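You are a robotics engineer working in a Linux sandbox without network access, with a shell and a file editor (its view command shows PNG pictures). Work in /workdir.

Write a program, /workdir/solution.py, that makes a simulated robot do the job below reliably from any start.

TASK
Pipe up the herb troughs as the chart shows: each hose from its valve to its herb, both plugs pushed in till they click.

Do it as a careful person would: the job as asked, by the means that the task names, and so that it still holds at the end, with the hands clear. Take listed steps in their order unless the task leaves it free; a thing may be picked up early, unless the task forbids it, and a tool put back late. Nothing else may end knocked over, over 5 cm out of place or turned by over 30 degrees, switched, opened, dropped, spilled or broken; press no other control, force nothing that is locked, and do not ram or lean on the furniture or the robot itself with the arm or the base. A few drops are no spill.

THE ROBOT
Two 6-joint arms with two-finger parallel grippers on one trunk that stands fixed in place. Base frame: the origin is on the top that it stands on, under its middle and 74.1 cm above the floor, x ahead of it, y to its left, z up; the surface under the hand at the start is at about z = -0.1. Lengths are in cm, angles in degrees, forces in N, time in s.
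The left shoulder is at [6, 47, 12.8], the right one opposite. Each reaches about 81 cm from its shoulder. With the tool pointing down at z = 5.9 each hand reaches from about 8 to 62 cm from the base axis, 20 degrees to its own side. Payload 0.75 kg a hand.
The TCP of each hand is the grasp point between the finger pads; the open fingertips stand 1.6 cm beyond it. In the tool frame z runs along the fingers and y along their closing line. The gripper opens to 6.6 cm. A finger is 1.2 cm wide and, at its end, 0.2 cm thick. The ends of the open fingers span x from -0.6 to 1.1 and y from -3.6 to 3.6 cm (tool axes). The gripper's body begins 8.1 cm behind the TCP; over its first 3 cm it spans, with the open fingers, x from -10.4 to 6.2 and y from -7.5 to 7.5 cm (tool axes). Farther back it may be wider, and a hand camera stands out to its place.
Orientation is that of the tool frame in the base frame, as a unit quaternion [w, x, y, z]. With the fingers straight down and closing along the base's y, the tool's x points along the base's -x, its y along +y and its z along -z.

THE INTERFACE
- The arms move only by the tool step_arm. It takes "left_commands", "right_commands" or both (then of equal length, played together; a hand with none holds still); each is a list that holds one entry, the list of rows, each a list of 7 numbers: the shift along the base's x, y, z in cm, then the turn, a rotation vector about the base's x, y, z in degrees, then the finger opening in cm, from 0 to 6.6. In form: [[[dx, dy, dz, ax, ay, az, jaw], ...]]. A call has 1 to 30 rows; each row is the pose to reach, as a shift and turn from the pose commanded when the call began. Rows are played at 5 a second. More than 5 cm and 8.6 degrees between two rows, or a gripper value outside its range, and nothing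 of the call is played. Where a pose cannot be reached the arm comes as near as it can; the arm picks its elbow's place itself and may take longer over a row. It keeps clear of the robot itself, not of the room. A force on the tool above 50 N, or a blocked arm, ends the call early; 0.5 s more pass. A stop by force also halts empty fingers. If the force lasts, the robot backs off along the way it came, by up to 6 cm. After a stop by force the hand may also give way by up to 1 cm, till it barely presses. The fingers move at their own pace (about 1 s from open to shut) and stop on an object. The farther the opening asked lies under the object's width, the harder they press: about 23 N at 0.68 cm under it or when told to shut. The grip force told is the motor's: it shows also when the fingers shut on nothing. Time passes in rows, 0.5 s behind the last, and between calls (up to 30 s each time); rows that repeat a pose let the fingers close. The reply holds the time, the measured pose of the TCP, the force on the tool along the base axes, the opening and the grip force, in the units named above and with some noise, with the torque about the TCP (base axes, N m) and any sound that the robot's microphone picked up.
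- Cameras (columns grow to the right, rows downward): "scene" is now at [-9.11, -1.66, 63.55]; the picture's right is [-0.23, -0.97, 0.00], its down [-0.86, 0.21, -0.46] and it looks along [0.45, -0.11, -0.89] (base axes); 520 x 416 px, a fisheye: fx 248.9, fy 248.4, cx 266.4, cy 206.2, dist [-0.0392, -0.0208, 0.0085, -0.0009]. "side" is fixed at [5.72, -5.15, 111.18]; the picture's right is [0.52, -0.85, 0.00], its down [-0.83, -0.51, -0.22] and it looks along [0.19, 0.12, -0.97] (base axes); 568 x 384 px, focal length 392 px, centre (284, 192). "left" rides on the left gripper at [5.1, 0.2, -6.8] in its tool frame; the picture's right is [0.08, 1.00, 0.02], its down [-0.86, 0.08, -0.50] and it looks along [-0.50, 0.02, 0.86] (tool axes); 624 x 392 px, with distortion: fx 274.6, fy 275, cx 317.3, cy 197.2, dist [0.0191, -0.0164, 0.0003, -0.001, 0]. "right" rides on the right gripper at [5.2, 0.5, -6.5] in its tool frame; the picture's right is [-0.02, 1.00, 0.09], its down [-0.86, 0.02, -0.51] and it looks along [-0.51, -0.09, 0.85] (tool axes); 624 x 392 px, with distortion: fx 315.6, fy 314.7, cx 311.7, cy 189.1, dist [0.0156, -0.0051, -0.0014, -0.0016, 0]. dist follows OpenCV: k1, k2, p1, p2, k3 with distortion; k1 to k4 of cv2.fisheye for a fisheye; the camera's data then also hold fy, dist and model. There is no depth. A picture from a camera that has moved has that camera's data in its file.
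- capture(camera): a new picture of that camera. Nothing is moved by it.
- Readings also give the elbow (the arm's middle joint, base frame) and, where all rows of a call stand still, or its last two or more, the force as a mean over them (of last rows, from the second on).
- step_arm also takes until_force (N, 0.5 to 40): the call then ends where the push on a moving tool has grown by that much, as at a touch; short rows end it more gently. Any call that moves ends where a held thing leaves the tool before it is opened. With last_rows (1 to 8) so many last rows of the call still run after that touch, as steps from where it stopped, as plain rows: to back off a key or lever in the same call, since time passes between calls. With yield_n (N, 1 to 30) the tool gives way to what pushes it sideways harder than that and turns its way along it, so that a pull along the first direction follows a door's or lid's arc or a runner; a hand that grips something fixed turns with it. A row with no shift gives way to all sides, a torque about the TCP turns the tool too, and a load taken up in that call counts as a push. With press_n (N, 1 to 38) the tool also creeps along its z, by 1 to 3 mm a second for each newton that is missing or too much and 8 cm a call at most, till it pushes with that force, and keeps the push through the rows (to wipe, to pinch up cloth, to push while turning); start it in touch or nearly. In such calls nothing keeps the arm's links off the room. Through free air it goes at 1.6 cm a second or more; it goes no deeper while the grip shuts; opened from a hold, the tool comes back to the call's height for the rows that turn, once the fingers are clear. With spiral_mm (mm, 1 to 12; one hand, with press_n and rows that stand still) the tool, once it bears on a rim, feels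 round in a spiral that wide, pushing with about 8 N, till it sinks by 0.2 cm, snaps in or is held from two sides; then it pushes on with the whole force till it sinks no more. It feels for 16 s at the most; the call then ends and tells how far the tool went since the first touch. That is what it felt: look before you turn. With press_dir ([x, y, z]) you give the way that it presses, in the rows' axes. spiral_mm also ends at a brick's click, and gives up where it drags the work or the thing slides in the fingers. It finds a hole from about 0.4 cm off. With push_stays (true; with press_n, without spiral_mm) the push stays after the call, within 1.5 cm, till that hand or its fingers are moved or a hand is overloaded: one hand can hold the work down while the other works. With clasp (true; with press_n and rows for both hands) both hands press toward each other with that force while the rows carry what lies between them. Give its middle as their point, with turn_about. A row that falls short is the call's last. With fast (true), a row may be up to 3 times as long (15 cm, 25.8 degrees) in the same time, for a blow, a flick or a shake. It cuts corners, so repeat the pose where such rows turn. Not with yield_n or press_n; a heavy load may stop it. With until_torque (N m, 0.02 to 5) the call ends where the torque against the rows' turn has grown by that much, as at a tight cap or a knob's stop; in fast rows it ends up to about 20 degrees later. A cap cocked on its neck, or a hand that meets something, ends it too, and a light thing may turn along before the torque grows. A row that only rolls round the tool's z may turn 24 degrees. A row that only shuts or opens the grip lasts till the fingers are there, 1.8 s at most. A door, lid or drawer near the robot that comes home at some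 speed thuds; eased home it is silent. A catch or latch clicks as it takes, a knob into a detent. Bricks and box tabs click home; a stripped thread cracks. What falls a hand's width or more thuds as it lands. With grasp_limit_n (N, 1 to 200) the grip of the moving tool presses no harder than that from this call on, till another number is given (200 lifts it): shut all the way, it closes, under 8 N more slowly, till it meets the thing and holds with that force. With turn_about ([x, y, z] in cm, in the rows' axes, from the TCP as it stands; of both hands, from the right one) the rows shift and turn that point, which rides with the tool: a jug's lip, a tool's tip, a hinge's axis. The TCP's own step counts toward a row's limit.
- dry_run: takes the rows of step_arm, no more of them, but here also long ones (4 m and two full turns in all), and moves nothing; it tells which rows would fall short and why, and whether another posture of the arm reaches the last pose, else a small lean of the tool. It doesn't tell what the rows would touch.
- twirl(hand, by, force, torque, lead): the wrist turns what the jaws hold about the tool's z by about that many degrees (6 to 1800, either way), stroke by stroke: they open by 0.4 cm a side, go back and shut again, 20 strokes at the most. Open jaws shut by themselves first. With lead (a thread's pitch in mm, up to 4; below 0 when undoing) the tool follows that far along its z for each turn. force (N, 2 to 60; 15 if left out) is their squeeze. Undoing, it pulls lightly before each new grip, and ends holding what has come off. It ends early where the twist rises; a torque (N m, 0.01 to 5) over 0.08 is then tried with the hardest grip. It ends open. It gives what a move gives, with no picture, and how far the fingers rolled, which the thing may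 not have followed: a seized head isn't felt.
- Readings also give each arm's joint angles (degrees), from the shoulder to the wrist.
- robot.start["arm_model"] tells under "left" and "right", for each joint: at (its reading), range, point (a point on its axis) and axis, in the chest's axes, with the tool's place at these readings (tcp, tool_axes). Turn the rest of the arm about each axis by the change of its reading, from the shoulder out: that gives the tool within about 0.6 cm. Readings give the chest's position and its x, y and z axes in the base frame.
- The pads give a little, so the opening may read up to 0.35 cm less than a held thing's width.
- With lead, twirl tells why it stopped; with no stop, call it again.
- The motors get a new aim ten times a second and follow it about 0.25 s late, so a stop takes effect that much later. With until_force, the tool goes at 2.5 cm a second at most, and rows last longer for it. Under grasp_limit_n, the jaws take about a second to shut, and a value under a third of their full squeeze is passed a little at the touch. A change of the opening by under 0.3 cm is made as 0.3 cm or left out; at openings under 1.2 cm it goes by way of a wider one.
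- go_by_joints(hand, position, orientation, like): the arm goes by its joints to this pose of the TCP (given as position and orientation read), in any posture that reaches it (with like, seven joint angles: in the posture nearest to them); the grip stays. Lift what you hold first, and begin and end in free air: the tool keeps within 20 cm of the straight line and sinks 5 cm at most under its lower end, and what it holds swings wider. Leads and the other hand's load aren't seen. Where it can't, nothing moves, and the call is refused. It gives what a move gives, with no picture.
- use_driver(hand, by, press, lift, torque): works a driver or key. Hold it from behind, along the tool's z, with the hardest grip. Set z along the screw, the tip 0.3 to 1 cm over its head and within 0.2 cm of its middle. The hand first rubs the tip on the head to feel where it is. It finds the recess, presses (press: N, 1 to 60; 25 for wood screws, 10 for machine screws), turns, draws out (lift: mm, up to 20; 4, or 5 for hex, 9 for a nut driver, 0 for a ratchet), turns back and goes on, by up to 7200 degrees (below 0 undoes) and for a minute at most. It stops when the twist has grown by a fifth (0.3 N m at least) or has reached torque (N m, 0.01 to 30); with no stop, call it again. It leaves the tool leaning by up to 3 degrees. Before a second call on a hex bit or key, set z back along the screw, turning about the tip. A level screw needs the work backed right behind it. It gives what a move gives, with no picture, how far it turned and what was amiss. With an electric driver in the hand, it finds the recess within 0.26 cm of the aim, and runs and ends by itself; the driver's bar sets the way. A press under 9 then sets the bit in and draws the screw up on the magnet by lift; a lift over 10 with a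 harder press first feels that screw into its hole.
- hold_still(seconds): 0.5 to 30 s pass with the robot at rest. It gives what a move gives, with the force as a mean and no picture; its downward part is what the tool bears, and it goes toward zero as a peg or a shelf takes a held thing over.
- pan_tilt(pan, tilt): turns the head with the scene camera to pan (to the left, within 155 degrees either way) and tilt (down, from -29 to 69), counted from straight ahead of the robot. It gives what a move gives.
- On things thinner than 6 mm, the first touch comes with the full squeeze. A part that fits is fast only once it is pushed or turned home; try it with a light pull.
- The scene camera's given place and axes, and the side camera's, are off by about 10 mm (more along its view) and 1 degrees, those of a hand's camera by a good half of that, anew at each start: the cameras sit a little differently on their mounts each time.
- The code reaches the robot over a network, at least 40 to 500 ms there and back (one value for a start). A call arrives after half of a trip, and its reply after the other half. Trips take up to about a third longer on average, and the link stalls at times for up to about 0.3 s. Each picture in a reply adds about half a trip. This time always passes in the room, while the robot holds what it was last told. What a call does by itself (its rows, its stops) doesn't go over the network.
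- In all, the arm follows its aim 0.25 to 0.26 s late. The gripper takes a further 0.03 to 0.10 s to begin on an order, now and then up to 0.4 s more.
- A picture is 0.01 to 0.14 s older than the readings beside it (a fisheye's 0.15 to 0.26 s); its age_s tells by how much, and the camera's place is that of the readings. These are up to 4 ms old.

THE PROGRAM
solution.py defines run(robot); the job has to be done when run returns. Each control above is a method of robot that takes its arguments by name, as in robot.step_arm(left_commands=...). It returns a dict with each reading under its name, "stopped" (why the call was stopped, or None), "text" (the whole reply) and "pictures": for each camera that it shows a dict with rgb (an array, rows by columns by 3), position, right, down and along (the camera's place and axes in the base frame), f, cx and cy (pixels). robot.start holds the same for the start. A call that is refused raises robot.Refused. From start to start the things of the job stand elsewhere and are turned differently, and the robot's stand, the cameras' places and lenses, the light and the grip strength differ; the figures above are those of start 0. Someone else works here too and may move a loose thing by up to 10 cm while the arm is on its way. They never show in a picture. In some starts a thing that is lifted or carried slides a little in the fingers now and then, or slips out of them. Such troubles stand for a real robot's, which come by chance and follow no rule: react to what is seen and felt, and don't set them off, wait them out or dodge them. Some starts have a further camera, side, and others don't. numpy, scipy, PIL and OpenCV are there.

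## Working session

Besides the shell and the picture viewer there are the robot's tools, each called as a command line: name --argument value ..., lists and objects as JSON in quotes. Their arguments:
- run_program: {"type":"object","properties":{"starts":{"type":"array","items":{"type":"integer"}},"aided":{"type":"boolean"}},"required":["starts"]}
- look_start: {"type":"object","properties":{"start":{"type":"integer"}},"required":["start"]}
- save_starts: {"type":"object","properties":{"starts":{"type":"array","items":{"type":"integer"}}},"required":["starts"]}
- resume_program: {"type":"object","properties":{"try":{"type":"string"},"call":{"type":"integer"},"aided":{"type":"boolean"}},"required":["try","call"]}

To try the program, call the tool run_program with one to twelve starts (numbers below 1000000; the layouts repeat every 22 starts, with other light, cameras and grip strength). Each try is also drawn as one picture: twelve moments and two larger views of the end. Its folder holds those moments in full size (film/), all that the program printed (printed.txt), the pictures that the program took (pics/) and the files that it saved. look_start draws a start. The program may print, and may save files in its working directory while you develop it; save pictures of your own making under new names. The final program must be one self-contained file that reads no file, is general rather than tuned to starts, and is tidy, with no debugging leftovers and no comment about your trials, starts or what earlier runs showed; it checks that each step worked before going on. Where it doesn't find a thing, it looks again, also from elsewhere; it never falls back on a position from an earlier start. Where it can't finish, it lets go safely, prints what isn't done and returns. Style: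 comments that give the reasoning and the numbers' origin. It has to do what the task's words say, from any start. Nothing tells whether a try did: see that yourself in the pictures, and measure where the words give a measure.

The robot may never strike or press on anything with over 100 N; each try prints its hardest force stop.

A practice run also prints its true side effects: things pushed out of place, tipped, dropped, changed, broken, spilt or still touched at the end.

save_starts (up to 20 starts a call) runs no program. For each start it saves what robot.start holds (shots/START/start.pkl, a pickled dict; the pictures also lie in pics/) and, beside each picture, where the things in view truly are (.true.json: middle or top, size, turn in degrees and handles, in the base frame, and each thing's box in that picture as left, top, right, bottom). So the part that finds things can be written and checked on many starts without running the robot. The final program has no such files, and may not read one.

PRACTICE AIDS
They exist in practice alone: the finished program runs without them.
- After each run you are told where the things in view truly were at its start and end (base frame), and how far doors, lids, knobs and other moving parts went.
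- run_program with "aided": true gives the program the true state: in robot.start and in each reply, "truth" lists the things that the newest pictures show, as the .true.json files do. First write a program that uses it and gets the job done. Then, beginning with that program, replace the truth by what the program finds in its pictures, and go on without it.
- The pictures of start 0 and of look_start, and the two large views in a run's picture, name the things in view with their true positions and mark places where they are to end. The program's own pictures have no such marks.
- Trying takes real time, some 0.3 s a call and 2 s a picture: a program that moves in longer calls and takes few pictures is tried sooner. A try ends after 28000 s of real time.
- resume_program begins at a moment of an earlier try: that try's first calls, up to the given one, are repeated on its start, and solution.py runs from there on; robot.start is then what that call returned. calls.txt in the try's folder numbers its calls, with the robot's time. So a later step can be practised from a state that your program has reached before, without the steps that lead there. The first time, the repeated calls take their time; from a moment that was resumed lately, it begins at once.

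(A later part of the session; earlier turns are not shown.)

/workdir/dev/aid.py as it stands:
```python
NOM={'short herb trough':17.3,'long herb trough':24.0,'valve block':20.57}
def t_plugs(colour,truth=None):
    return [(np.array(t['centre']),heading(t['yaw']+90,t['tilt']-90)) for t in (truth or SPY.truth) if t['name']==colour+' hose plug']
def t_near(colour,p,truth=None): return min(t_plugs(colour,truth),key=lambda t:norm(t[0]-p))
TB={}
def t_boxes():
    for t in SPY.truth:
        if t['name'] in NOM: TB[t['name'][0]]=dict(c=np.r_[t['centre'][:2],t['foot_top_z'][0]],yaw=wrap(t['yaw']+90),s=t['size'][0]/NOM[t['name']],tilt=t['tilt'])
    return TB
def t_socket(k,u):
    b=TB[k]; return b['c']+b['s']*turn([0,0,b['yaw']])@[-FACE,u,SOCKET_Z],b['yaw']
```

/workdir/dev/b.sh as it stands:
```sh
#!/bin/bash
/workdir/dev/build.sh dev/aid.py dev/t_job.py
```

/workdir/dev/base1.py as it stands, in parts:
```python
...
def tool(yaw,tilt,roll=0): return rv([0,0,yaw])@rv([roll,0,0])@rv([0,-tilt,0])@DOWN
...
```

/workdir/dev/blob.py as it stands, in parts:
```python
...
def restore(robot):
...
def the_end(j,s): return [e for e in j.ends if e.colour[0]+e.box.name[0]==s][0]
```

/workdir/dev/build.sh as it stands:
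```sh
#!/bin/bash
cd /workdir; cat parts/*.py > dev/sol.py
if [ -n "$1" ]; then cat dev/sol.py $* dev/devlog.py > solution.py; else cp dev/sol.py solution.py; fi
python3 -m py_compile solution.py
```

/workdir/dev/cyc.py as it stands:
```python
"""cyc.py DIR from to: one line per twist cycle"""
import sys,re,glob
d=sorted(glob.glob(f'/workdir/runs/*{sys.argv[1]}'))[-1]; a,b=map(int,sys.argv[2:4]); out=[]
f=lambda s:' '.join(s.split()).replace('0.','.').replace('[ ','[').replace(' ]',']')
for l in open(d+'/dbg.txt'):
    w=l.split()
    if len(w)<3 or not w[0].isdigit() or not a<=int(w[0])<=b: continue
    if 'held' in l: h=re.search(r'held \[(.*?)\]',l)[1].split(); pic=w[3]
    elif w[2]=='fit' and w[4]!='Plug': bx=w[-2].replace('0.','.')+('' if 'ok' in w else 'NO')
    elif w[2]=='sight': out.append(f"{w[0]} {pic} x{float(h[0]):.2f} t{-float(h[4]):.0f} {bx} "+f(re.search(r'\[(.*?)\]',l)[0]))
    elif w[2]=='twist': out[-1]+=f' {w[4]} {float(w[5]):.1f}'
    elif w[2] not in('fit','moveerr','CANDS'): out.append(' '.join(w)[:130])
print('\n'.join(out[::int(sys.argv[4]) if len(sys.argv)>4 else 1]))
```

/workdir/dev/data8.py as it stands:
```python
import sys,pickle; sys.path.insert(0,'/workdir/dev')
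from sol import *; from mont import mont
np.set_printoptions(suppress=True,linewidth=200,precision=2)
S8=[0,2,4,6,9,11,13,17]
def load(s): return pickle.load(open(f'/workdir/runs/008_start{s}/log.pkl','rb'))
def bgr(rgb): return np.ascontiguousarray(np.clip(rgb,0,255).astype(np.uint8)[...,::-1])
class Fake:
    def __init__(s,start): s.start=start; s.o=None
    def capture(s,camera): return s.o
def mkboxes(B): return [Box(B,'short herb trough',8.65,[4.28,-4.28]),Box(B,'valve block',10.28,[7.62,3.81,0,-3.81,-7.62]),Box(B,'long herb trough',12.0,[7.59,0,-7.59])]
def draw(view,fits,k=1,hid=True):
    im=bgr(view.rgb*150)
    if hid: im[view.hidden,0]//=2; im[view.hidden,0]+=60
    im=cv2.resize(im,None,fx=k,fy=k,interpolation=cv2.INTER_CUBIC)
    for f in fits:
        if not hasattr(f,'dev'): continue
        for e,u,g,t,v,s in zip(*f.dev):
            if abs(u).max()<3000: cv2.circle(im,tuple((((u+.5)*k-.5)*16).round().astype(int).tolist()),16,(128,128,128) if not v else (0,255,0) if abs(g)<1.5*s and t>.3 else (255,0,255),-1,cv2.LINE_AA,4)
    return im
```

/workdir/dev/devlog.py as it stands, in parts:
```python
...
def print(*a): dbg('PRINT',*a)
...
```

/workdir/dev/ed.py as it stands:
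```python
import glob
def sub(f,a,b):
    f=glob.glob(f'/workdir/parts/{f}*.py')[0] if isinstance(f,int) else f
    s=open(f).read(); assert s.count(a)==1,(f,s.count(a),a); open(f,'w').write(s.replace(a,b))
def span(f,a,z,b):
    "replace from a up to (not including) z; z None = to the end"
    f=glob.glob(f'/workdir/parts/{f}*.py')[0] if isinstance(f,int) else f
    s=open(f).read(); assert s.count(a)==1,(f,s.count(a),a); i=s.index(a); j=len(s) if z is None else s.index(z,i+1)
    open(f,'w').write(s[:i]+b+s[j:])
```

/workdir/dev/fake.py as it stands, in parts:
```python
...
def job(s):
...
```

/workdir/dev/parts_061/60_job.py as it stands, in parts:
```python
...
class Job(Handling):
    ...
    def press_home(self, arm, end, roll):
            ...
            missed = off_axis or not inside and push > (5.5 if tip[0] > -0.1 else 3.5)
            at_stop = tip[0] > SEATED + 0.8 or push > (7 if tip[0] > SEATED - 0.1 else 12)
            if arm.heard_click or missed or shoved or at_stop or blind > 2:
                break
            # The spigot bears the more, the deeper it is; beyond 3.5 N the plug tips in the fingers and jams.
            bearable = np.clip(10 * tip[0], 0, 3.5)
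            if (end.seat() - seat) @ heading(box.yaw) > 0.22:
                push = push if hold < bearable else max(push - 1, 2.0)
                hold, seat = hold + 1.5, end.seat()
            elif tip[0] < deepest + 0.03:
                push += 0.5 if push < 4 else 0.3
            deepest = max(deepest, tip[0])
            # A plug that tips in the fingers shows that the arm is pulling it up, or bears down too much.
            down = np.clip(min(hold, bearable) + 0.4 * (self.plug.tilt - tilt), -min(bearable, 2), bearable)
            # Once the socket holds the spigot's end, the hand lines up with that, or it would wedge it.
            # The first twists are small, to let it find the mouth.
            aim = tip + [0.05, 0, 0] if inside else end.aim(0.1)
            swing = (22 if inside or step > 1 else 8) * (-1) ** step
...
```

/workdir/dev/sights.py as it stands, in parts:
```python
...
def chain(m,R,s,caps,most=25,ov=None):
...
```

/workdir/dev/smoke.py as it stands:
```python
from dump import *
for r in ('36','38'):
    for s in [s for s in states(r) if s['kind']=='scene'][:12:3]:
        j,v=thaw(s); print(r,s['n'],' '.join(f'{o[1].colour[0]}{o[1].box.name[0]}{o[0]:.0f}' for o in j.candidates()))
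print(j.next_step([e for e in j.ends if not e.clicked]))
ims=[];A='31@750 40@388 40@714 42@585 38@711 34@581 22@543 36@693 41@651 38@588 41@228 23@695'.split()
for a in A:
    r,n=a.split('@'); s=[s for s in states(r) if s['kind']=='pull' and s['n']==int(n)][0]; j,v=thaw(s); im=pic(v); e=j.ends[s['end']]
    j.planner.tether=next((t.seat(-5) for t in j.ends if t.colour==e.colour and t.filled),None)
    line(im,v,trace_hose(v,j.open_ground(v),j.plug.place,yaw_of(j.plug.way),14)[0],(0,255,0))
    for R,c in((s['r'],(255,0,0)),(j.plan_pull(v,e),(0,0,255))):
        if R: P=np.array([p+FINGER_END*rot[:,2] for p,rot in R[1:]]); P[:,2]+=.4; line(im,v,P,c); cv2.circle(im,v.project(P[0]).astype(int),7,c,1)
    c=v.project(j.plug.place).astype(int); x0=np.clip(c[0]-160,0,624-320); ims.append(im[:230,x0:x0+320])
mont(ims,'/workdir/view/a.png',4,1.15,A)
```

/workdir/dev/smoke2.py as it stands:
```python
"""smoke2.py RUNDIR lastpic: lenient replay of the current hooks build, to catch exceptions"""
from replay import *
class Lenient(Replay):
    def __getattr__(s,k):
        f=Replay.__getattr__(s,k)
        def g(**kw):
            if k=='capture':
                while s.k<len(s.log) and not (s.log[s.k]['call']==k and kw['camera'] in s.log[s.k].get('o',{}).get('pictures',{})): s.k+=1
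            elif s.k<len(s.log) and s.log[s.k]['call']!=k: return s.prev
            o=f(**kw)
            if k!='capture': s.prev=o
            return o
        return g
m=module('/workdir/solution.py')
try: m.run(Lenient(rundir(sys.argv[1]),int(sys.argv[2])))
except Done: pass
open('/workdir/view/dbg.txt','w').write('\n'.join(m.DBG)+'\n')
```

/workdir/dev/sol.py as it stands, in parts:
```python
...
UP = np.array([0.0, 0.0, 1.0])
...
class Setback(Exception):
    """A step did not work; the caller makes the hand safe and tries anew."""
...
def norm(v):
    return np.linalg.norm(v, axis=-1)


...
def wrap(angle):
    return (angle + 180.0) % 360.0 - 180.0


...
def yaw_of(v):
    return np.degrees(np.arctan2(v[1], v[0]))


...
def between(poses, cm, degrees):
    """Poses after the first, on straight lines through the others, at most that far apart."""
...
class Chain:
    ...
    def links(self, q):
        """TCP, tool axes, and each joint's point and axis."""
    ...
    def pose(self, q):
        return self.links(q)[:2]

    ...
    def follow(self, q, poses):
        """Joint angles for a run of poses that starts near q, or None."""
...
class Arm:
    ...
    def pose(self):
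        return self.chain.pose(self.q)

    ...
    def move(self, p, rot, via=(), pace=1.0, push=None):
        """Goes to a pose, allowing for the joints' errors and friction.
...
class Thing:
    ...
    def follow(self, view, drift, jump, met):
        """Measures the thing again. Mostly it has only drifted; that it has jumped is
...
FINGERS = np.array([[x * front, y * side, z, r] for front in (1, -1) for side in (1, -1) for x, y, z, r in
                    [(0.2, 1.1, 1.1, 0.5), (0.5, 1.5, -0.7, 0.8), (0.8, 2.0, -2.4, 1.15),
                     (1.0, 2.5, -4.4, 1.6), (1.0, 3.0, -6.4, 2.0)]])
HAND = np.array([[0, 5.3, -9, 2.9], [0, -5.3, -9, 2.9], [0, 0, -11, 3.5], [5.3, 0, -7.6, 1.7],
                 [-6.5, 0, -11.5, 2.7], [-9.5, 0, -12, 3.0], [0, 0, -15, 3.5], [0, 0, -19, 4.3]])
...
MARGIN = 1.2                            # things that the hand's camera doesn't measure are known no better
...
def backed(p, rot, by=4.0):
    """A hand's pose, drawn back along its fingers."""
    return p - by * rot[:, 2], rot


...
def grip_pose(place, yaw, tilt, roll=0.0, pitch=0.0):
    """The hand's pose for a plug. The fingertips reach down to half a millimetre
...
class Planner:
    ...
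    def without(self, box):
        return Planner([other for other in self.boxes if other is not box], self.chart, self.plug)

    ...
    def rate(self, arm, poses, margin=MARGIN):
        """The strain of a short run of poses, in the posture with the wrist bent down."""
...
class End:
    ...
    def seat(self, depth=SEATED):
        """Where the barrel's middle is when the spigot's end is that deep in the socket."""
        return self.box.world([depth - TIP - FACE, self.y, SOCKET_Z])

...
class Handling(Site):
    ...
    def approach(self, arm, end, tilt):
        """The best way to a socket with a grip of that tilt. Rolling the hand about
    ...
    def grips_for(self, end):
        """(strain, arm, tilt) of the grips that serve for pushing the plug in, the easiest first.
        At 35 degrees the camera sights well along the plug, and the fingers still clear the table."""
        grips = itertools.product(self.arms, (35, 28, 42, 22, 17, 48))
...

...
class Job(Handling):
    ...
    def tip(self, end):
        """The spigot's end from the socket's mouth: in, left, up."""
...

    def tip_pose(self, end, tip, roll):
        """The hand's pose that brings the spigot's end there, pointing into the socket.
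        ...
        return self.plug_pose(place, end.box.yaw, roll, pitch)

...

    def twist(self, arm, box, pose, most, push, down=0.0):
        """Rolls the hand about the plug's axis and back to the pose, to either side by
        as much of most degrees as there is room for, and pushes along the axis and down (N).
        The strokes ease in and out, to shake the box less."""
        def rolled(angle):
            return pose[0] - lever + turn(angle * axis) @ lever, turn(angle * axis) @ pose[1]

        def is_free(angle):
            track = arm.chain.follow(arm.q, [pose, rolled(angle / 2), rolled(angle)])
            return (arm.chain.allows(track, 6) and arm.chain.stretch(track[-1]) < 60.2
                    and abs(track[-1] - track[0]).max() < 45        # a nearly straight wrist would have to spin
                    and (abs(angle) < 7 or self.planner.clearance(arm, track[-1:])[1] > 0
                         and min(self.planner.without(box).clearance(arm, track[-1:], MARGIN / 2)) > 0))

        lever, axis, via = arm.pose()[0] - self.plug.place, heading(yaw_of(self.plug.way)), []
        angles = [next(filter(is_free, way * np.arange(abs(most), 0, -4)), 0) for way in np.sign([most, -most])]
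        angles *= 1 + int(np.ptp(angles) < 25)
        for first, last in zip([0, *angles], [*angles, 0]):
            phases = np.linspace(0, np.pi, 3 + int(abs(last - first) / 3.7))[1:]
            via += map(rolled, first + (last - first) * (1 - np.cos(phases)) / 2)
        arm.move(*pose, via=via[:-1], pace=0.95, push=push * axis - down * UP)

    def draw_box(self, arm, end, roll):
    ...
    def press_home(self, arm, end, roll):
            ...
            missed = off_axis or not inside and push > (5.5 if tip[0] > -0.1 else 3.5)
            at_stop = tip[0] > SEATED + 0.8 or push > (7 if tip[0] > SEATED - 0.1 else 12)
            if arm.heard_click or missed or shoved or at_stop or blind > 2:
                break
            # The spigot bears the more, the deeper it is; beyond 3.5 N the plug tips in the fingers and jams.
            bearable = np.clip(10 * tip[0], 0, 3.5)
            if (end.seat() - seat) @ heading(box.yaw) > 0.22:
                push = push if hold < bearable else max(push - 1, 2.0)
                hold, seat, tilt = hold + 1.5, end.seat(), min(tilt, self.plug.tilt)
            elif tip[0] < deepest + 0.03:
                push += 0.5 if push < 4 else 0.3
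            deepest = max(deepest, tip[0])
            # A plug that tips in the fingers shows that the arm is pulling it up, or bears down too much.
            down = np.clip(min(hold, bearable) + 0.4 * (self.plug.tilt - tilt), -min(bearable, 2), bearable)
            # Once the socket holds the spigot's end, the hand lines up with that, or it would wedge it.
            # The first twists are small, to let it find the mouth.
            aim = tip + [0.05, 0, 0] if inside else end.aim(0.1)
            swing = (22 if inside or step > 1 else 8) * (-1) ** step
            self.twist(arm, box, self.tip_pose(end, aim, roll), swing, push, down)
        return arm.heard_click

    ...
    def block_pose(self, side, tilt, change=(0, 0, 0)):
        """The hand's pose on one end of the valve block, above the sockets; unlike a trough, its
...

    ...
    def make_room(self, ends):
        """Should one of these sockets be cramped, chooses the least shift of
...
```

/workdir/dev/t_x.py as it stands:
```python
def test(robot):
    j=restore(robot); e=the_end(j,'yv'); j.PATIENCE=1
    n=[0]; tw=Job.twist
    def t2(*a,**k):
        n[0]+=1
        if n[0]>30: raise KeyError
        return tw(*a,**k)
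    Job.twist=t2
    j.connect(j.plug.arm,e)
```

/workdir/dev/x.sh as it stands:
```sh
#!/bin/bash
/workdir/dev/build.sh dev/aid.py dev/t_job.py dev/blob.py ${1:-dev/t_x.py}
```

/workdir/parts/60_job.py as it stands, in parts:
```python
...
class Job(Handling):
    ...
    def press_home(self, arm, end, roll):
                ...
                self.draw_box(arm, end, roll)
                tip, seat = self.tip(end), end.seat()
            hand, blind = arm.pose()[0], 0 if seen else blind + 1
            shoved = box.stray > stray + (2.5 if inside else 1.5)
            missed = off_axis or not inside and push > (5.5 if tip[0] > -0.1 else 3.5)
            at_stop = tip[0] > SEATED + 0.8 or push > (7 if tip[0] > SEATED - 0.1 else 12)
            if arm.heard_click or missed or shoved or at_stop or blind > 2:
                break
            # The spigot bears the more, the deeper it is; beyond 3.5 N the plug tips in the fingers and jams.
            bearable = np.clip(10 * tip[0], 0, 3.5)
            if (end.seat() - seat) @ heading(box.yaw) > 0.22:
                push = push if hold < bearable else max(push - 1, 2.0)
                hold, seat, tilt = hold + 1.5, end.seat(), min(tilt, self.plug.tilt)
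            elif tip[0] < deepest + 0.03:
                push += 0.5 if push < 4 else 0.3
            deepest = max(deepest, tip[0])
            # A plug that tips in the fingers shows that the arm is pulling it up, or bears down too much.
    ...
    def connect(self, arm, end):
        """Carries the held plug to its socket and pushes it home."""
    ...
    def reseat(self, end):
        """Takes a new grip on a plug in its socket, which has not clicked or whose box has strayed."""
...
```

```bash
cd /workdir; cp -r parts dev/parts_063; cat > dev/o_hold.py <<'E'
from fake import *
from multiprocessing import Pool
def outline(arm,q):
    balls,(tcp,tool,joints,_)=np.vstack([FINGERS,HAND]),arm.chain.links(q)
    return np.vstack([np.c_[tcp+balls[:,:3]@tool.T,balls[:,3]],np.c_[np.linspace(joints[4],joints[2],6),5*[3.5]+[6]]])
def posture(arm,pose):
    shoulder,(p,rot)=arm.chain.points[0],pose
    swing=wrap(yaw_of(p-20*rot[:,2]-shoulder)-yaw_of(arm.chain.tcp-shoulder))
    q=arm.chain.at+[swing*arm.chain.axes[0,2],0,0,0,0,0]
    t=arm.chain.follow(q,between([arm.chain.pose(q),pose],15,25))
    return None if t is None else wrap(t[-1])
def one(s):
    J=job(s); b=J.block
    if s==19: J.belief.x[J.chart.pose]=[62.3,4.5,12.6,1]
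    J.make_room(J.ends); J.belief.x[b.pose]+=b.aside; out=[]
    ok={}
    for arm in J.arms:
        for side in (1,-1):
            for tilt in range(-5,66,10):
                poses=[backed(*J.block_pose(side,tilt),by) for by in (8,0)]
                if J.planner.without(b).rate(arm,poses,MARGIN/2)<np.inf: ok[arm,side,tilt]=outline(arm,posture(arm,poses[1]))
    for e in J.ends[:5]:
        g=J.grips_for(e)
        if not g: out.append('none'); continue
        _,arm,tilt=g[0]; ap=J.approach(arm,e,tilt); A=outline(arm,posture(arm,grip_pose(e.seat(.5),b.yaw,tilt,ap.roll)))
        best=[( (norm(A[:,None,:3]-B[:,:3])-A[:,3:]-B[:,3]).min(),side,t) for (a,side,t),B in ok.items() if a is not arm]
        out.append(f"{arm.name[0]}{ap.roll:+3d}:"+("%5.1f %+d/%2d"%max(best) if best else '     -     '))
    return f"{s:2d} y{J.belief.x[b.pose][1]:4.0f} {'*' if b.aside.any() else ' '} "+' | '.join(out)
if __name__=='__main__':
    for r in Pool(8).imap(one,range(22)): print(r,flush=True)
E
cd dev; nproc; time timeout 400 python3 o_hold.py
```

```text
2
 0 y  -1   l+30:  2.4 -1/35 | l+20:  1.4 -1/35 | l+10:  0.3 -1/35 | r+10:     -      | r +0:     -     
 1 y   8   l+40:     -      | l+10:     -      | l +0:     -      | l-10:     -      | l-20:     -     
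 2 y   0   l +0:  7.2 -1/25 | l +0:  3.6 -1/25 | l-10:  2.8 -1/25 | r+10:     -      | r +0:     -     
 3 y   1   l-10:     -      | r+10:  1.8 +1/35 | r +0:  2.6 +1/35 | r-10:  3.6 +1/35 | r-20:  4.7 +1/35
 4 y  -2   l +0:  7.0 -1/25 | l-10:  6.1 -1/25 | r +0:  2.7 +1/35 | r +0:  6.1 +1/35 | r +0:  9.7 +1/35
 5 y   2   l +0:  7.1 -1/25 | l +0:  3.5 -1/25 | l-10:  2.7 -1/25 | r +0:     -      | r-10:     -     
 6 y  -0   l +0: 11.4 -1/55 | l +0:  8.4 -1/55 | l-10:  6.3 -1/55 | r+10:  3.6 +1/15 | r +0:  4.5 +1/15
 7 y   8   l+10:     -      | l +0:     -      | l-10:     -      | l-10:     -      | r+10:  7.3 +1/15
 8 y  -0   l +0:  9.9 -1/35 | l-10:  8.3 -1/35 | r+10:     -      | r +0:     -      | r +0:     -     
 9 y  -3   l-20:     -      | r+10:  1.7 +1/35 | r+10:  4.8 +1/35 | r-10:  3.3 +1/35 | r-20:  4.3 +1/35
10 y   1   l +0:  7.0 -1/25 | l +0:  3.5 -1/25 | l-10:  2.7 -1/25 | r+10:     -      | r +0:     -     
11 y   2   l+20:  2.6 -1/25 | l+10:  1.4 -1/25 | l +0:  0.5 -1/25 | l +0: -1.6 -1/25 | l +0: -1.8 -1/25
12 y  -2   l +0:  7.5 -1/25 | l-10:  6.5 -1/25 | r+10:  2.9 +1/25 | r +0:  3.8 +1/25 | r-10:  4.9 +1/25
13 y   6   l +0:     -      | l +0:     -      | l +0:     -      | r +0: -1.3 +1/ 5 | r +0:  1.7 +1/ 5
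14 y  -2   l +0:  9.6 -1/35 | l +0:  6.0 -1/35 | l +0:  2.6 -1/35 | r+10:  6.0 +1/25 | r +0:  6.8 +1/25
15 y   6 * l +0:     -      | l-10:     -      | l-10:     -      | r-10:  6.8 +1/55 | r-40:  6.5 +1/55
16 y  -3   l +0:  1.7 -1/ 5 | l-10:  0.9 -1/ 5 | r +0:  2.6 +1/35 | r +0:  6.0 +1/35 | r-10:  7.0 +1/35
17 y  -3 * l+30:  2.0 -1/25 | l+10:  2.1 -1/25 | l +0:  1.5 -1/25 | l-10:  1.1 -1/25 | l-20:  0.5 -1/25
18 y   3   l +0:  7.1 -1/25 | l +0:  3.5 -1/25 | l-10:  2.7 -1/25 | r +0:  6.2 +1/35 | r +0:  9.9 +1/35
19 y   5 * l-10:     -      | l-10:     -      | r+20:  6.5 +1/55 | r-10:  7.7 +1/55 | r-20:  9.4 +1/55
20 y   1   l +0: 10.3 -1/35 | l +0:  6.6 -1/35 | r +0:  3.0 +1/35 | r +0:  6.6 +1/35 | r +0: 10.3 +1/35
21 y  -0   r+10:  0.7 +1/45 | r +0:  2.3 +1/45 | r +0:  5.2 +1/45 | r-10:  6.6 +1/45 | r-30:  4.9 +1/45
real	2m11.823s
user	4m1.110s
sys	0m0.155s
```

```bash
cd /workdir; python3 - <<'E'
import sys; sys.path.insert(0,'/workdir/dev')
from ed import *
sub(60,"""                hold, seat, tilt = hold + 1.5, end.seat(), min(tilt, self.plug.tilt)
""","""                hold, seat = hold + 1.5, end.seat()
""")
sub(60,"""            down = np.clip(min(hold, bearable) + 0.4 * (self.plug.tilt - tilt), -min(bearable, 2), bearable)
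""","""            # A box that keeps sliding needs 2.5 N all the same.
            down = min(hold, bearable) + 0.4 * (self.plug.tilt - tilt)
            down = np.clip(max(down, min(hold - 2, 2.5)), -bearable, bearable)
""")
E
dev/x.sh
```

```text
(no output)
```

resume_program --try "062_start191" --call 93

```text
start 191: the program ran to its end; ended at 438 s after 115 calls; force stops 0; side effects: drip yellow hose a is still touched; picture: runs/064_start191/film.png
truly, at the start (base frame, cm): drip hose with red plugs middle [12.6, 23.4, 0.3]; red hose plug middle [20.6, 34.6, 0.5], turned -55.0 degrees; red hose plug middle [24.5, 24.2, 0.6], turned -56.0 degrees; drip hose with blue plugs middle [23.2, 23.7, 0.2]; blue hose plug middle [34.3, 30.1, 0.5], turned -84.0 degrees; blue hose plug middle [35.4, 19.8, 0.5], turned -84.0 degrees; drip hose with yellow plugs middle [23.7, 11.6, 0.2]; yellow hose plug middle [36.6, 12.1, 0.5], turned -113.0 degrees; yellow hose plug middle [33.3, 4.8, 0.5], turned -96.0 degrees; drip hose with white plugs middle [21.5, -14.1, 0.2]; white hose plug middle [31.1, -5.0, 0.5], turned -68.0 degrees; white hose plug middle [33.6, -14.3, 0.5], turned -65.0 degrees; drip hose with orange plugs middle [26.8, -36.7, 0.2]; orange hose plug middle [33.7, -29.4, 0.5], turned -69.0 degrees; orange hose plug middle [37.5, -29.4, 0.5], turned -40.0 degrees; short herb trough middle [48.3, 29.3, 6.0], turned -41.0 degrees
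truly, at the end (base frame, cm): drip hose with red plugs middle [12.6, 23.4, 0.3]; red hose plug middle [20.6, 34.6, 0.5], turned -55.0 degrees; red hose plug middle [24.5, 24.2, 0.6], turned -56.0 degrees; drip hose with blue plugs middle [23.2, 23.7, 0.2]; blue hose plug middle [34.3, 30.1, 0.5], turned -84.0 degrees; blue hose plug middle [35.4, 19.8, 0.5], turned -84.0 degrees; drip hose with yellow plugs middle [30.9, 3.8, 1.0]; yellow hose plug middle [42.9, 9.5, 4.2], turned -83.0 degrees; yellow hose plug middle [41.8, 0.8, 0.5], turned -76.0 degrees; drip hose with white plugs middle [21.5, -14.1, 0.2]; white hose plug middle [31.1, -5.0, 0.5], turned -68.0 degrees; white hose plug middle [33.6, -14.3, 0.5], turned -65.0 degrees; drip hose with orange plugs middle [26.8, -36.7, 0.2]; orange hose plug middle [33.7, -29.4, 0.5], turned -69.0 degrees; orange hose plug middle [37.5, -29.4, 0.5], turned -40.0 degrees; valve block middle [49.5, 6.5, 4.4], turned -84.0 degrees
```

```bash
cd /workdir; d=$(ls runs | tail -1); python3 dev/cyc.py $d 11 330 | head -70; mv runs/$d runs/${d/_start/_x}
```

```text
11 p5 x0.13 t35 1.00/76 [-.7 -.07 -.16]
13 p6 x0.13 t35 .97/79 [-.42 .02 -.]
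14 188 work_in roll 0
15 p7 x0.14 t35 .99/79 [-.17 -.02 .06] d0.0 2.0
18 p8 x0.14 t34 1.00/75 [.12 -.02 .01] d-0.1 2.0
21 p9 x0.14 t34 .99/74 [.2 .01 -.03] d-0.2 2.0
24 p10 x0.14 t34 1.00/75 [.26 -.01 -.03] d1.3 2.0
27 p11 x0.15 t33 1.00/75 [.33 -.01 -.03] d1.0 2.0
30 p12 x0.15 t32 .97/72 [.4 -.02 -.02] d0.6 2.0
33 p13 x0.15 t32 .99/72 [.43 -.01 -.03] d0.4 2.5
36 p14 x0.15 t32 1.00/73 [.45 . -.02] d1.8 2.5
39 p15 x0.16 t31 .99/73 [.46 -. -.02] d1.4 3.0
42 p16 x0.16 t29 1.00/73 [.47 -.01 -.02] d2.5 3.0
45 p17 x0.17 t28 1.00/73 [.48 . -.] d2.5 3.5
48 p18 x0.18 t26 .91/70 [.47 -.01 -.] d2.5 2.5
51 p19 x0.18 t24 .97/70 [.49 -. -.01] d2.5 3.0
54 p20 x0.19 t23 .96/71 [.52 -.02 .] d2.5 3.5
57 p21 x0.19 t22 .99/74 [.53 -. -.01] d2.5 2.5
60 p22 x0.19 t21 .97/72 [.55 -.02 -.01] d2.5 3.0
63 p23 x0.19 t20 .97/68 [.57 -.01 -.01] d2.5 3.5
66 p24 x0.19 t19 .99/70 [.58 -.01 -.02] d2.5 2.5
69 p25 x0.19 t18 .99/70 [.59 -.01 -.03] d2.5 3.0
72 p26 x0.19 t17 .99/71 [.6 -.01 -.02] d2.5 2.0
75 p27 x0.19 t17 .99/71 [.6 -. -.03]
75 349 CHECK draw_box the yellow plug at the valve block [-1.64 -0.92 8.86]
77 p28 x0.19 t17 .97/72 [.59 -.01 -.02]
79 p29 x0.19 t17 .99/72 [.59 -.01 -.02]
81 p30 x0.19 t16 .97/71 [.58 -.01 -.02]
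83 p31 x0.19 t16 .97/72 [.59 -.01 -.02]
85 p32 x0.19 t16 .97/72 [.59 -.01 -.02]
85 357 CHECK drawn [ 0.01 -0.06 1.24] d2.5 2.5
88 p33 x0.19 t16 .99/71 [.59 -.02 -.01] d2.5 3.0
91 p34 x0.19 t15 .99/69 [.6 -.01 -.02] d2.5 2.0
94 p35 x0.19 t15 .99/72 [.6 -.02 -.02] d2.5 2.5
97 p36 x0.19 t15 .99/71 [.61 -. -.02] d2.5 3.0
100 p37 x0.19 t14 .99/71 [.6 -.01 -.02] d2.5 2.0
103 p38 x0.19 t14 .99/70 [.61 -.01 -.02] d2.5 2.5
106 p39 x0.19 t14 .99/71 [.61 -.02 -.02] d2.5 3.0
109 p40 x0.19 t14 .99/72 [.61 -.01 -.03] d2.5 2.0
112 p41 x0.19 t13 .99/74 [.61 -.02 -.02] d2.5 2.5
115 p42 x0.20 t13 .99/70 [.61 -.01 -.03]
115 438 Traceback (most recent call last):
115 438 END cpu 9.64 pics 42
```

```bash
cd /workdir; cp -r parts dev/parts_064; python3 - <<'E'
import sys; sys.path.insert(0,'/workdir/dev')
from ed import *
sub(60,"""    def twist(self, arm, box, pose, most, push, down=0.0):
        \"\"\"Rolls the hand about the plug's axis and back to the pose, to either side by
        as much of most degrees as there is room for, and pushes along the axis and down (N).
        The strokes ease in and out, to shake the box less.\"\"\"
""","""    def twist(self, arm, box, pose, most, push, down=0.0, ahead=0.0):
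        \"\"\"Rolls the hand about the plug's axis and back to the pose, to either side by as much
        of most degrees as there is room for. Meanwhile it pushes along the axis and down (N),
        and goes ahead (cm). The strokes ease in and out, to shake the box less.\"\"\"
""")
sub(60,"""        arm.move(*pose, via=via[:-1], pace=0.95, push=push * axis - down * UP)
""","""        via = [(p + gone * axis, rot) for gone, (p, rot) in zip(np.linspace(0, ahead, len(via)), via)]
        arm.move(*via[-1], via=via[:-1], pace=0.95, push=push * axis - down * UP)
""")
sub(60,"""            self.twist(arm, box, self.tip_pose(end, aim, roll), swing, push, down)
""","""            chase = tip[0] > 0.45 and hold > 6
            self.twist(arm, box, self.tip_pose(end, aim, roll), swing, push, 3.5 if chase else down, 1.0 * chase)
""")
E
grep -n "twist" dev/t_job.py dev/aid.py dev/devlog.py; sed -i 's/n\[0\]>30/n[0]>22/' dev/t_x.py; dev/x.sh
```

```text
dev/t_job.py:37:hook(Job,'twist',before=lambda j,arm,box,pose,angles,push,down=0:dbg('    twist',int(angles),f'd{down:.1f}',float(push)))
```

```bash
cd /workdir; sed -i "s/push,down=0:dbg('    twist',int(angles),f'd{down:.1f}'/push,down=0,ahead=0:dbg('    twist',int(angles),f'd{down:.1f}'+'A'*int(ahead>0)/" dev/t_job.py; grep -n twist dev/t_job.py; dev/x.sh
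```

```text
37:hook(Job,'twist',before=lambda j,arm,box,pose,angles,push,down=0,ahead=0:dbg('    twist',int(angles),f'd{down:.1f}'+'A'*int(ahead>0),float(push)))
```

resume_program --try "062_start191" --call 93

```text
start 191: the program ran to its end; ended at 377 s after 95 calls; force stops 0; side effects: drip yellow hose a is still touched; picture: runs/065_start191/film.png
truly, at the start (base frame, cm): drip hose with red plugs middle [12.6, 23.4, 0.3]; red hose plug middle [20.6, 34.6, 0.5], turned -55.0 degrees; red hose plug middle [24.5, 24.2, 0.6], turned -56.0 degrees; drip hose with blue plugs middle [23.2, 23.7, 0.2]; blue hose plug middle [34.3, 30.1, 0.5], turned -84.0 degrees; blue hose plug middle [35.4, 19.8, 0.5], turned -84.0 degrees; drip hose with yellow plugs middle [23.7, 11.6, 0.2]; yellow hose plug middle [36.6, 12.1, 0.5], turned -113.0 degrees; yellow hose plug middle [33.3, 4.8, 0.5], turned -96.0 degrees; drip hose with white plugs middle [21.5, -14.1, 0.2]; white hose plug middle [31.1, -5.0, 0.5], turned -68.0 degrees; white hose plug middle [33.6, -14.3, 0.5], turned -65.0 degrees; drip hose with orange plugs middle [26.8, -36.7, 0.2]; orange hose plug middle [33.7, -29.4, 0.5], turned -69.0 degrees; orange hose plug middle [37.5, -29.4, 0.5], turned -40.0 degrees; short herb trough middle [48.3, 29.3, 6.0], turned -41.0 degrees
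truly, at the end (base frame, cm): drip hose with red plugs middle [12.6, 23.4, 0.3]; red hose plug middle [20.6, 34.6, 0.5], turned -55.0 degrees; red hose plug middle [24.5, 24.2, 0.6], turned -56.0 degrees; drip hose with blue plugs middle [23.2, 23.7, 0.2]; blue hose plug middle [34.3, 30.1, 0.5], turned -84.0 degrees; blue hose plug middle [35.4, 19.8, 0.5], turned -84.0 degrees; drip hose with yellow plugs middle [31.5, 3.2, 1.1]; yellow hose plug middle [43.6, 8.1, 4.1], turned -83.0 degrees; yellow hose plug middle [42.4, 0.4, 0.5], turned -75.0 degrees; drip hose with white plugs middle [21.5, -14.1, 0.2]; white hose plug middle [31.1, -5.0, 0.5], turned -68.0 degrees; white hose plug middle [33.6, -14.3, 0.5], turned -65.0 degrees; drip hose with orange plugs middle [26.8, -36.7, 0.2]; orange hose plug middle [33.7, -29.4, 0.5], turned -69.0 degrees; orange hose plug middle [37.5, -29.4, 0.5], turned -40.0 degrees; valve block middle [50.7, 5.3, 4.4], turned -81.0 degrees
```

```bash
cd /workdir; d=$(ls runs | tail -1); python3 dev/cyc.py $d 11 330 | head -70; mv runs/$d runs/${d/_start/_x}
```

```text
11 p5 x0.13 t35 .99/79 [-.74 .01 -.01]
12 186 work_in roll 0
13 p6 x0.14 t35 1.00/71 [-.1 .11 -.05] d0.0 2.0
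16 p7 x0.14 t34 1.00/74 [.06 .04 -.01] d0.5 2.0
19 p8 x0.15 t33 1.00/70 [.15 .02 -.03] d1.0 2.0
22 p9 x0.16 t32 .99/72 [.19 -.01 -.04] d1.0 2.0
25 p10 x0.17 t30 1.00/70 [.2 . -.04] d1.0 2.5
28 p11 x0.18 t29 .97/70 [.27 -.01 -.02] d2.5 2.0
31 p12 x0.19 t26 1.00/67 [.32 -.01 -.01] d2.5 2.0
34 p13 x0.20 t25 .94/70 [.38 -.03 -.01] d2.5 2.0
37 p14 x0.20 t22 .99/67 [.4 -.01 -.01] d2.5 2.5
40 p15 x0.20 t20 .98/66 [.41 -.02 -.02] d2.5 2.0
43 p16 x0.20 t19 .99/67 [.45 -.01 -.02] d2.5 2.0
46 p17 x0.20 t18 .99/67 [.47 -.02 -.02] d2.5 2.5
49 p18 x0.20 t18 .99/68 [.5 -.01 -.02] d3.5A 2.0
52 p19 x0.20 t15 .98/65 [.54 -.01 -.01] d3.5A 2.0
55 p20 x0.20 t13 .98/63 [.57 -.01 -.02]
55 300 CHECK draw_box the yellow plug at the valve block [-2.44 0.09 8.17]
57 p21 x0.20 t13 .99/67 [.56 -.01 -.]
59 p22 x0.21 t13 .97/69 [.55 -.01 -.02]
61 p23 x0.21 t13 .98/65 [.54 -.01 -.01]
63 p24 x0.21 t13 .98/65 [.54 -.01 -.01]
65 p25 x0.21 t13 .97/69 [.53 -.01 -.01]
65 309 CHECK drawn [-0.07 0.05 1.24] d3.5A 2.5
68 p26 x0.21 t12 .97/66 [.57 -. -.01] d3.5A 2.0
71 p27 x0.20 t10 .97/58 [.6 -.01 -.03] d3.5A 2.0
74 p28 x0.20 t9 .98/66 [.6 -.02 -.02]
74 333 CHECK draw_box the yellow plug at the valve block [-2.26 0.25 7. ]
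76 p29 x0.19 t8 .97/64 [.6 -.01 -.02]
78 p30 x0.18 t8 .98/65 [.6 -.01 -.02]
80 p31 x0.18 t8 .97/63 [.6 -.01 -.02]
82 p32 x0.18 t8 .98/65 [.6 -.01 -.02]
82 340 CHECK drawn [-0.23 -0.01 1.74] d3.5A 2.5
85 p33 x0.18 t7 .97/62 [.62 -.01 -.03] d3.5A 2.0
88 p34 x0.18 t6 .98/65 [.62 -.02 -.02] d3.5A 2.0
90 p35 x0.18 t4 .96/57 [.56 -.01 -.03]
90 363 CHECK draw_box the yellow plug at the valve block [-2.61 0.19 4.22]
90 363 CHECK drawn [-2.61 0.19 4.22]
91 p36 x0.18 t4 .96/54 [.55 -.01 -.02] d0.0 -2.5
93 p37 x0.18 t4 .98/47 [.36 -.03 -.02] d0.0 -2.5
95 p38 x0.18 t4 .98/49 [.18 -.03 -.04]
95 377 Traceback (most recent call last):
95 377 END cpu 8.82 pics 38
```

```bash
cd /workdir; cp dev/parts_064/60_job.py parts/60_job.py; sed -n 378,447p parts/60_job.py; python3 - <<'E'
import sys; sys.path.insert(0,'/workdir/dev')
from ed import *
sub(60,"""            # The spigot bears the more,""","""            if tip[0] > 0.3 and tilt - self.plug.tilt > 14:
                raise Setback("the plug has tipped in the fingers, and needs a new grip")
            # The spigot bears the more,""")
E
cat > dev/t_x.py <<'E'
def test(robot):
    j=restore(robot); e=the_end(j,'yv'); j.PATIENCE=1
    n=[0]; tw=Job.twist
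    def t2(*a,**k):
        n[0]+=1
        if n[0]>28: raise KeyError
        return tw(*a,**k)
    Job.twist=t2
    try: j.connect(j.plug.arm,e)
    except Setback as s:
        print(s); j.reseat(e)
E
dev/x.sh
```

```text
        return crowding, run_up, 3.5 - crossings.min() if len(crossings) else 0.0, crossed

    def follow_plug(self, view):
        """Measures the lying plug again; the fingers may have stirred it through a hose."""
        if not self.plug.follow(view, [0.03, 0.03, 0.01, 1, 0.5], [0.8, 0.6, 0.05, 8, 3], met=0.4):
            raise Setback("the plug has moved")

    def check_grip(self, view, slip=1.0):
        """Measures how the plug sits in the fingers; it may have slid."""
        drift = slip * np.array([0.08, 0.02, 0.08, 1.5, 3])
        if view.arm.opening < 1.0 or not self.plug.follow(view, drift, [0.3, 0.05, 0.3, 2, 10], met=0.5):
            raise Setback("the plug is not to be seen in the fingers")
        self.plug.hide(view)

    def grip_is_sound(self):
        """The pads reach under the plug's axis, and stop short of its front."""
        (place, axes), (p, rot) = self.plug.frame(), self.plug.arm.pose()
        toe, heel = (p + np.array([[-0.4, 0, FINGER_END], [0.6, 0, FINGER_END]]) @ rot.T - place) @ axes
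        return (toe[2] + heel[2]) / 2 < -0.03 and toe[0] < 1.4 and heel[0] > -1.1

    def is_snagged(self, view):
        """Whether another hose lies across the held barrel: even in the deepest shade
        no more than 3 % of that is about as black as its sleeve."""
        barrel, sleeve, hose = (view.fill(self.plug.world(part)) for part in (Plug.BARREL, Plug.SLEEVE, Plug.HOSE))
        value, shown = blur(view.rgb.max(axis=2), 1), ~widen(~barrel | sleeve | hose, 2)
        return sleeve.any() and (value[shown] < 1.5 * np.median(value[sleeve])).sum() > 0.06 * shown.sum()

    def grip(self, arm, tilt, run_up=0.0, roll=0.0, crowded=False):
        """Steers the fingers round the inspected plug by the hand's camera, and shuts them.
        Among hoses they come down hardly wider than the barrel, so as to part them from it."""
        def pose(back=0.0, lift=0.0):
            at, yaw, pitch = self.plug.place, yaw_of(self.plug.way), np.clip(pitch_of(self.plug.way), -15, 8)
            at[2] = max(at[2], self.belief.table + BODY_R - 0.35)   # the table is known to about 3 mm
            return grip_pose(at - back * heading(yaw) + lift * UP, yaw, tilt, roll, pitch)

        self.planner.go(self.use(arm), pose(run_up + 4, 8))
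        for back, lift in ((1.5, 4), (0.6, 1.8)):
            self.follow_plug(arm.look())
            arm.move(*pose(run_up + back, lift), pace=0.5)
        self.follow_plug(arm.look())
        arm.settle(*pose(run_up + 0.5, 1.5))
        if run_up or crowded:
            with arm.opened(2 * BODY_R + 0.3 if crowded else JAW):
                arm.move(*pose(run_up, 0.3), pace=0.25, push=GENTLY)
            arm.move(*pose(min(run_up, 0.3), 0.2), pace=0.25, push=GENTLY)
            self.follow_plug(arm.look())
        for _ in range(3):
            arm.move(*pose(), pace=0.25, push=GENTLY)
            self.follow_plug(arm.look())
            if (abs(arm.pose()[0] - pose()[0]) < [0.25, 0.25, 0.1]).all():
                break
        if norm(arm.pose()[0] - pose()[0]) > 0.7:
            raise Setback("the fingers do not get round the plug")
        arm.set_jaw(0)
        self.plug.take(arm)
        if not 1.0 < arm.opening < 1.6:     # the barrel reads about 1.25 cm
            raise Setback("the fingers did not shut on the plug alone")

    def lift(self, arm, draw_back):
        p, rot = arm.pose()
        p = p - draw_back * heading(yaw_of(self.plug.way))
        arm.move(p + 2.5 * UP, rot, via=[(p + 0.4 * UP, rot)], pace=0.5)
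        view = arm.look()
        self.check_grip(view)
        if not self.grip_is_sound():
            raise Setback("the plug sits badly in the fingers")
        if self.is_snagged(view):
            raise Setback("another hose has got between the fingers")
        arm.move(p + (SOCKET_Z + CARRY - BODY_R) * UP, rot)
```

resume_program --try "062_start191" --call 93

```text
start 191: the program ran to its end; ended at 443 s after 125 calls; force stops 0; side effects: drip yellow hose a is still touched; picture: runs/066_start191/film.png
truly, at the start (base frame, cm): drip hose with red plugs middle [12.6, 23.4, 0.3]; red hose plug middle [20.6, 34.6, 0.5], turned -55.0 degrees; red hose plug middle [24.5, 24.2, 0.6], turned -56.0 degrees; drip hose with blue plugs middle [23.2, 23.7, 0.2]; blue hose plug middle [34.3, 30.1, 0.5], turned -84.0 degrees; blue hose plug middle [35.4, 19.8, 0.5], turned -84.0 degrees; drip hose with yellow plugs middle [23.7, 11.6, 0.2]; yellow hose plug middle [36.6, 12.1, 0.5], turned -113.0 degrees; yellow hose plug middle [33.3, 4.8, 0.5], turned -96.0 degrees; drip hose with white plugs middle [21.5, -14.1, 0.2]; white hose plug middle [31.1, -5.0, 0.5], turned -68.0 degrees; white hose plug middle [33.6, -14.3, 0.5], turned -65.0 degrees; drip hose with orange plugs middle [26.8, -36.7, 0.2]; orange hose plug middle [33.7, -29.4, 0.5], turned -69.0 degrees; orange hose plug middle [37.5, -29.4, 0.5], turned -40.0 degrees; short herb trough middle [48.3, 29.3, 6.0], turned -41.0 degrees
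truly, at the end (base frame, cm): drip hose with red plugs middle [12.6, 23.4, 0.3]; red hose plug middle [20.6, 34.6, 0.5], turned -55.0 degrees; red hose plug middle [24.5, 24.2, 0.6], turned -56.0 degrees; drip hose with blue plugs middle [23.2, 23.7, 0.2]; blue hose plug middle [34.3, 30.1, 0.5], turned -84.0 degrees; blue hose plug middle [35.4, 19.8, 0.5], turned -84.0 degrees; drip hose with yellow plugs middle [30.7, 2.9, 1.1]; yellow hose plug middle [42.1, 8.2, 4.2], turned -80.0 degrees; yellow hose plug middle [42.4, 0.5, 0.5], turned -79.0 degrees; drip hose with white plugs middle [21.5, -14.1, 0.2]; white hose plug middle [31.1, -5.0, 0.5], turned -68.0 degrees; white hose plug middle [33.6, -14.3, 0.5], turned -65.0 degrees; drip hose with orange plugs middle [26.8, -36.7, 0.2]; orange hose plug middle [33.7, -29.4, 0.5], turned -69.0 degrees; orange hose plug middle [37.5, -29.4, 0.5], turned -40.0 degrees; valve block middle [48.8, 5.6, 4.4], turned -81.0 degrees
```

```bash
cd /workdir; d=$(ls runs | tail -1); python3 dev/cyc.py $d 11 330 | head -80; mv runs/$d runs/${d/_start/_x}
```

```text
11 p5 x0.13 t35 .99/75 [-.73 .07 -.07]
12 186 work_in roll 0
13 p6 x0.14 t35 1.00/72 [-.11 .08 -.02] d0.0 2.0
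16 p7 x0.14 t34 1.00/74 [.03 .08 -.] d0.2 2.0
19 p8 x0.14 t34 1.00/71 [.15 -.01 -.04] d1.1 2.0
22 p9 x0.16 t32 1.00/71 [.18 . -.04] d0.4 2.0
25 p10 x0.17 t31 1.00/69 [.19 -.01 -.03] d1.0 2.0
28 p11 x0.18 t30 1.00/73 [.3 -. -.03] d1.1 2.0
31 p12 x0.17 t29 .97/70 [.38 -.01 -.01] d1.0 2.0
34 p13 x0.18 t28 .97/74 [.44 -.01 -.01] d2.5 2.0
37 p14 x0.19 t26 .91/70 [.44 -.01 -.] d2.5 2.5
40 p15 x0.20 t23 .96/71 [.45 -.02 -.] d2.5 3.0
43 p16 x0.20 t21 .99/67 [.47 -. -.01] d2.5 2.0
46 p17 x0.20 t21 .99/70 [.48 -.02 -.01]
46 276 PRINT the yellow plug at the valve block: the plug has tipped in the fingers, and needs a new grip
46 276 work_in -> Stuck
49 281 PRINT the plug is stuck short of the click
49 281 CONNECT the yellow plug at the valve block 3.81 CHECK reseat
51 283 CHECK depth the yellow plug at the valve block 0.53
51 283 PICK left yellow [43.11 8.74 4.52 7.29 1. ] 35
61 295 shut 1.27
61 295 gripped 1.27 [ 0.1 0. 1.17 0. -34.55]
61 295 work_in roll 0
62 p23 x0.05 t34 .99/77 [.46 .01 -.01] d-0.3 2.0
65 p24 x0.05 t34 1.00/77 [.47 -.01 -.01] d-0.3 2.5
68 p25 x0.04 t34 1.00/74 [.49 -.01 -.02] d1.2 2.5
71 p26 x0.03 t34 1.00/77 [.51 -.01 -.02] d1.2 3.0
74 p27 x0.03 t34 .99/73 [.51 -.01 -.03] d2.7 3.0
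77 p28 x0.03 t34 .99/73 [.49 -. -.03] d2.7 3.5
80 p29 x0.03 t34 .96/74 [.49 . -.03] d3.2 3.5
83 p30 x0.02 t34 .97/74 [.5 -. -.03] d3.1 4.0
86 p31 x0.02 t33 .99/71 [.51 . -.03] d3.1 3.0
89 p32 x0.02 t33 .97/73 [.51 -.01 -.03] d3.0 3.5
92 p33 x0.02 t33 .97/75 [.52 . -.04] d3.0 2.5
95 p34 x0.02 t33 .96/74 [.52 -.01 -.03] d2.9 3.0
98 p35 x0.02 t33 .96/74 [.53 .01 -.03] d2.8 2.0
101 p36 x0.01 t33 .99/73 [.52 -.01 -.03] d2.7 2.5
104 p37 x0.01 t33 1.00/74 [.52 -. -.03] d2.7 2.0
107 p38 x0.01 t32 1.00/74 [.51 -. -.03]
107 416 CHECK draw_box the yellow plug at the valve block [-2.96 -0.69 12.76]
109 p39 x0.00 t32 1.00/73 [.49 -.01 -.02]
111 p40 x0.01 t32 1.00/74 [.49 -.01 -.02]
113 p41 x0.01 t32 1.00/75 [.5 -.02 -.02]
115 p42 x0.01 t32 1.00/74 [.49 -.01 -.02]
117 p43 x0.01 t32 1.00/74 [.48 -.01 -.02]
119 p44 x0.01 t32 .96/72 [.48 -.01 -.02]
119 427 CHECK drawn [-0.07 0.15 1.74] d2.6 2.5
122 p45 x0.00 t32 1.00/75 [.51 -.01 -.02] d2.6 3.0
125 p46 x0.00 t32 .99/72 [.54 -.02 -.03]
125 443 Traceback (most recent call last):
125 443 END cpu 11.95 pics 46
```

```bash
cd /workdir; cp -r parts dev/parts_067; dev/b.sh; cd dev; timeout 100 python3 smoke2.py 048_start81 60 >/dev/null 2>&1; grep -c . ../view/dbg.txt; grep -A8 Traceback ../view/dbg.txt | tail -5; cd ..; dev/build.sh; cd dev; timeout 100 python3 smoke.py 2>&1 | tail -3; cd ..; wc solution.py; awk 'length>120' solution.py | wc -l; python3 -m pyflakes solution.py 2>&1 | head; grep -n -E "dbg|open\(|pickle|truth" solution.py; sed -n '/def press_home/,/def draw_out/p' solution.py
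```

```text
135
  2300  15036 120214 solution.py
0
python3.13: No module named pyflakes
    def press_home(self, arm, end, roll):
        """Twists the plug to and fro under a light push until it clicks; tells whether it did.

        A straight push takes about 15 N. A box may give way at half of that, and
        once it has slid it goes on sliding at 3 N; the other hand cannot reach the
        troughs to hold them. Twisted, the plug creeps in at 2 to 5 N. So the push
        grows only while the plug sticks. A box that slides is held down on the table
        through the plug, and is drawn back if it has gone far all the same.
        """
        box, push, hold, deepest, blind = end.box, 2.0, 0.0, -1.0, 0
        hand, seat, tilt, stray = arm.pose()[0], end.seat(), self.plug.tilt, box.stray
        for step in range(60):
            seen, tip = self.sight_socket(arm, end, slip=1.0, shove=0.04 + 0.5 * norm(arm.pose()[0] - hand))
            # The deeper the plug, the more of the box the fingers hide, and the vaguer the measure.
            inside, off_axis = tip[0] > 0.1, norm(tip[1:]) > 0.4 + 0.4 * max(tip[0], 0)
            if tip[0] > 0.3 and not off_axis and box.stray > (1.5 if arm.heard_click else stray + 2.5):
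                self.draw_box(arm, end, roll)
                tip, seat = self.tip(end), end.seat()
            hand, blind = arm.pose()[0], 0 if seen else blind + 1
            shoved = box.stray > stray + (2.5 if inside else 1.5)
            missed = off_axis or not inside and push > (5.5 if tip[0] > -0.1 else 3.5)
            at_stop = tip[0] > SEATED + 0.8 or push > (7 if tip[0] > SEATED - 0.1 else 12)
            if arm.heard_click or missed or shoved or at_stop or blind > 2:
                break
            if tip[0] > 0.3 and tilt - self.plug.tilt > 14:
                raise Setback("the plug has tipped in the fingers, and needs a new grip")
            # The spigot bears the more, the deeper it is; beyond 3.5 N the plug tips in the fingers and jams.
            bearable = np.clip(10 * tip[0], 0, 3.5)
            if (end.seat() - seat) @ heading(box.yaw) > 0.22:
                push = push if hold < bearable else max(push - 1, 2.0)
                hold, seat = hold + 1.5, end.seat()
            elif tip[0] < deepest + 0.03:
                push += 0.5 if push < 4 else 0.3
            deepest = max(deepest, tip[0])
            # A plug that tips in the fingers shows that the arm is pulling it up, or bears down too much.
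            # A box that keeps sliding needs 2.5 N all the same.
            down = min(hold, bearable) + 0.4 * (self.plug.tilt - tilt)
            down = np.clip(max(down, min(hold - 2, 2.5)), -bearable, bearable)
            # Once the socket holds the spigot's end, the hand lines up with that, or it would wedge it.
            # The first twists are small, to let it find the mouth.
            aim = tip + [0.05, 0, 0] if inside else end.aim(0.1)
            swing = (22 if inside or step > 1 else 8) * (-1) ** step
            self.twist(arm, box, self.tip_pose(end, aim, roll), swing, push, down)
        return arm.heard_click

    def draw_out(self, arm, end):
```

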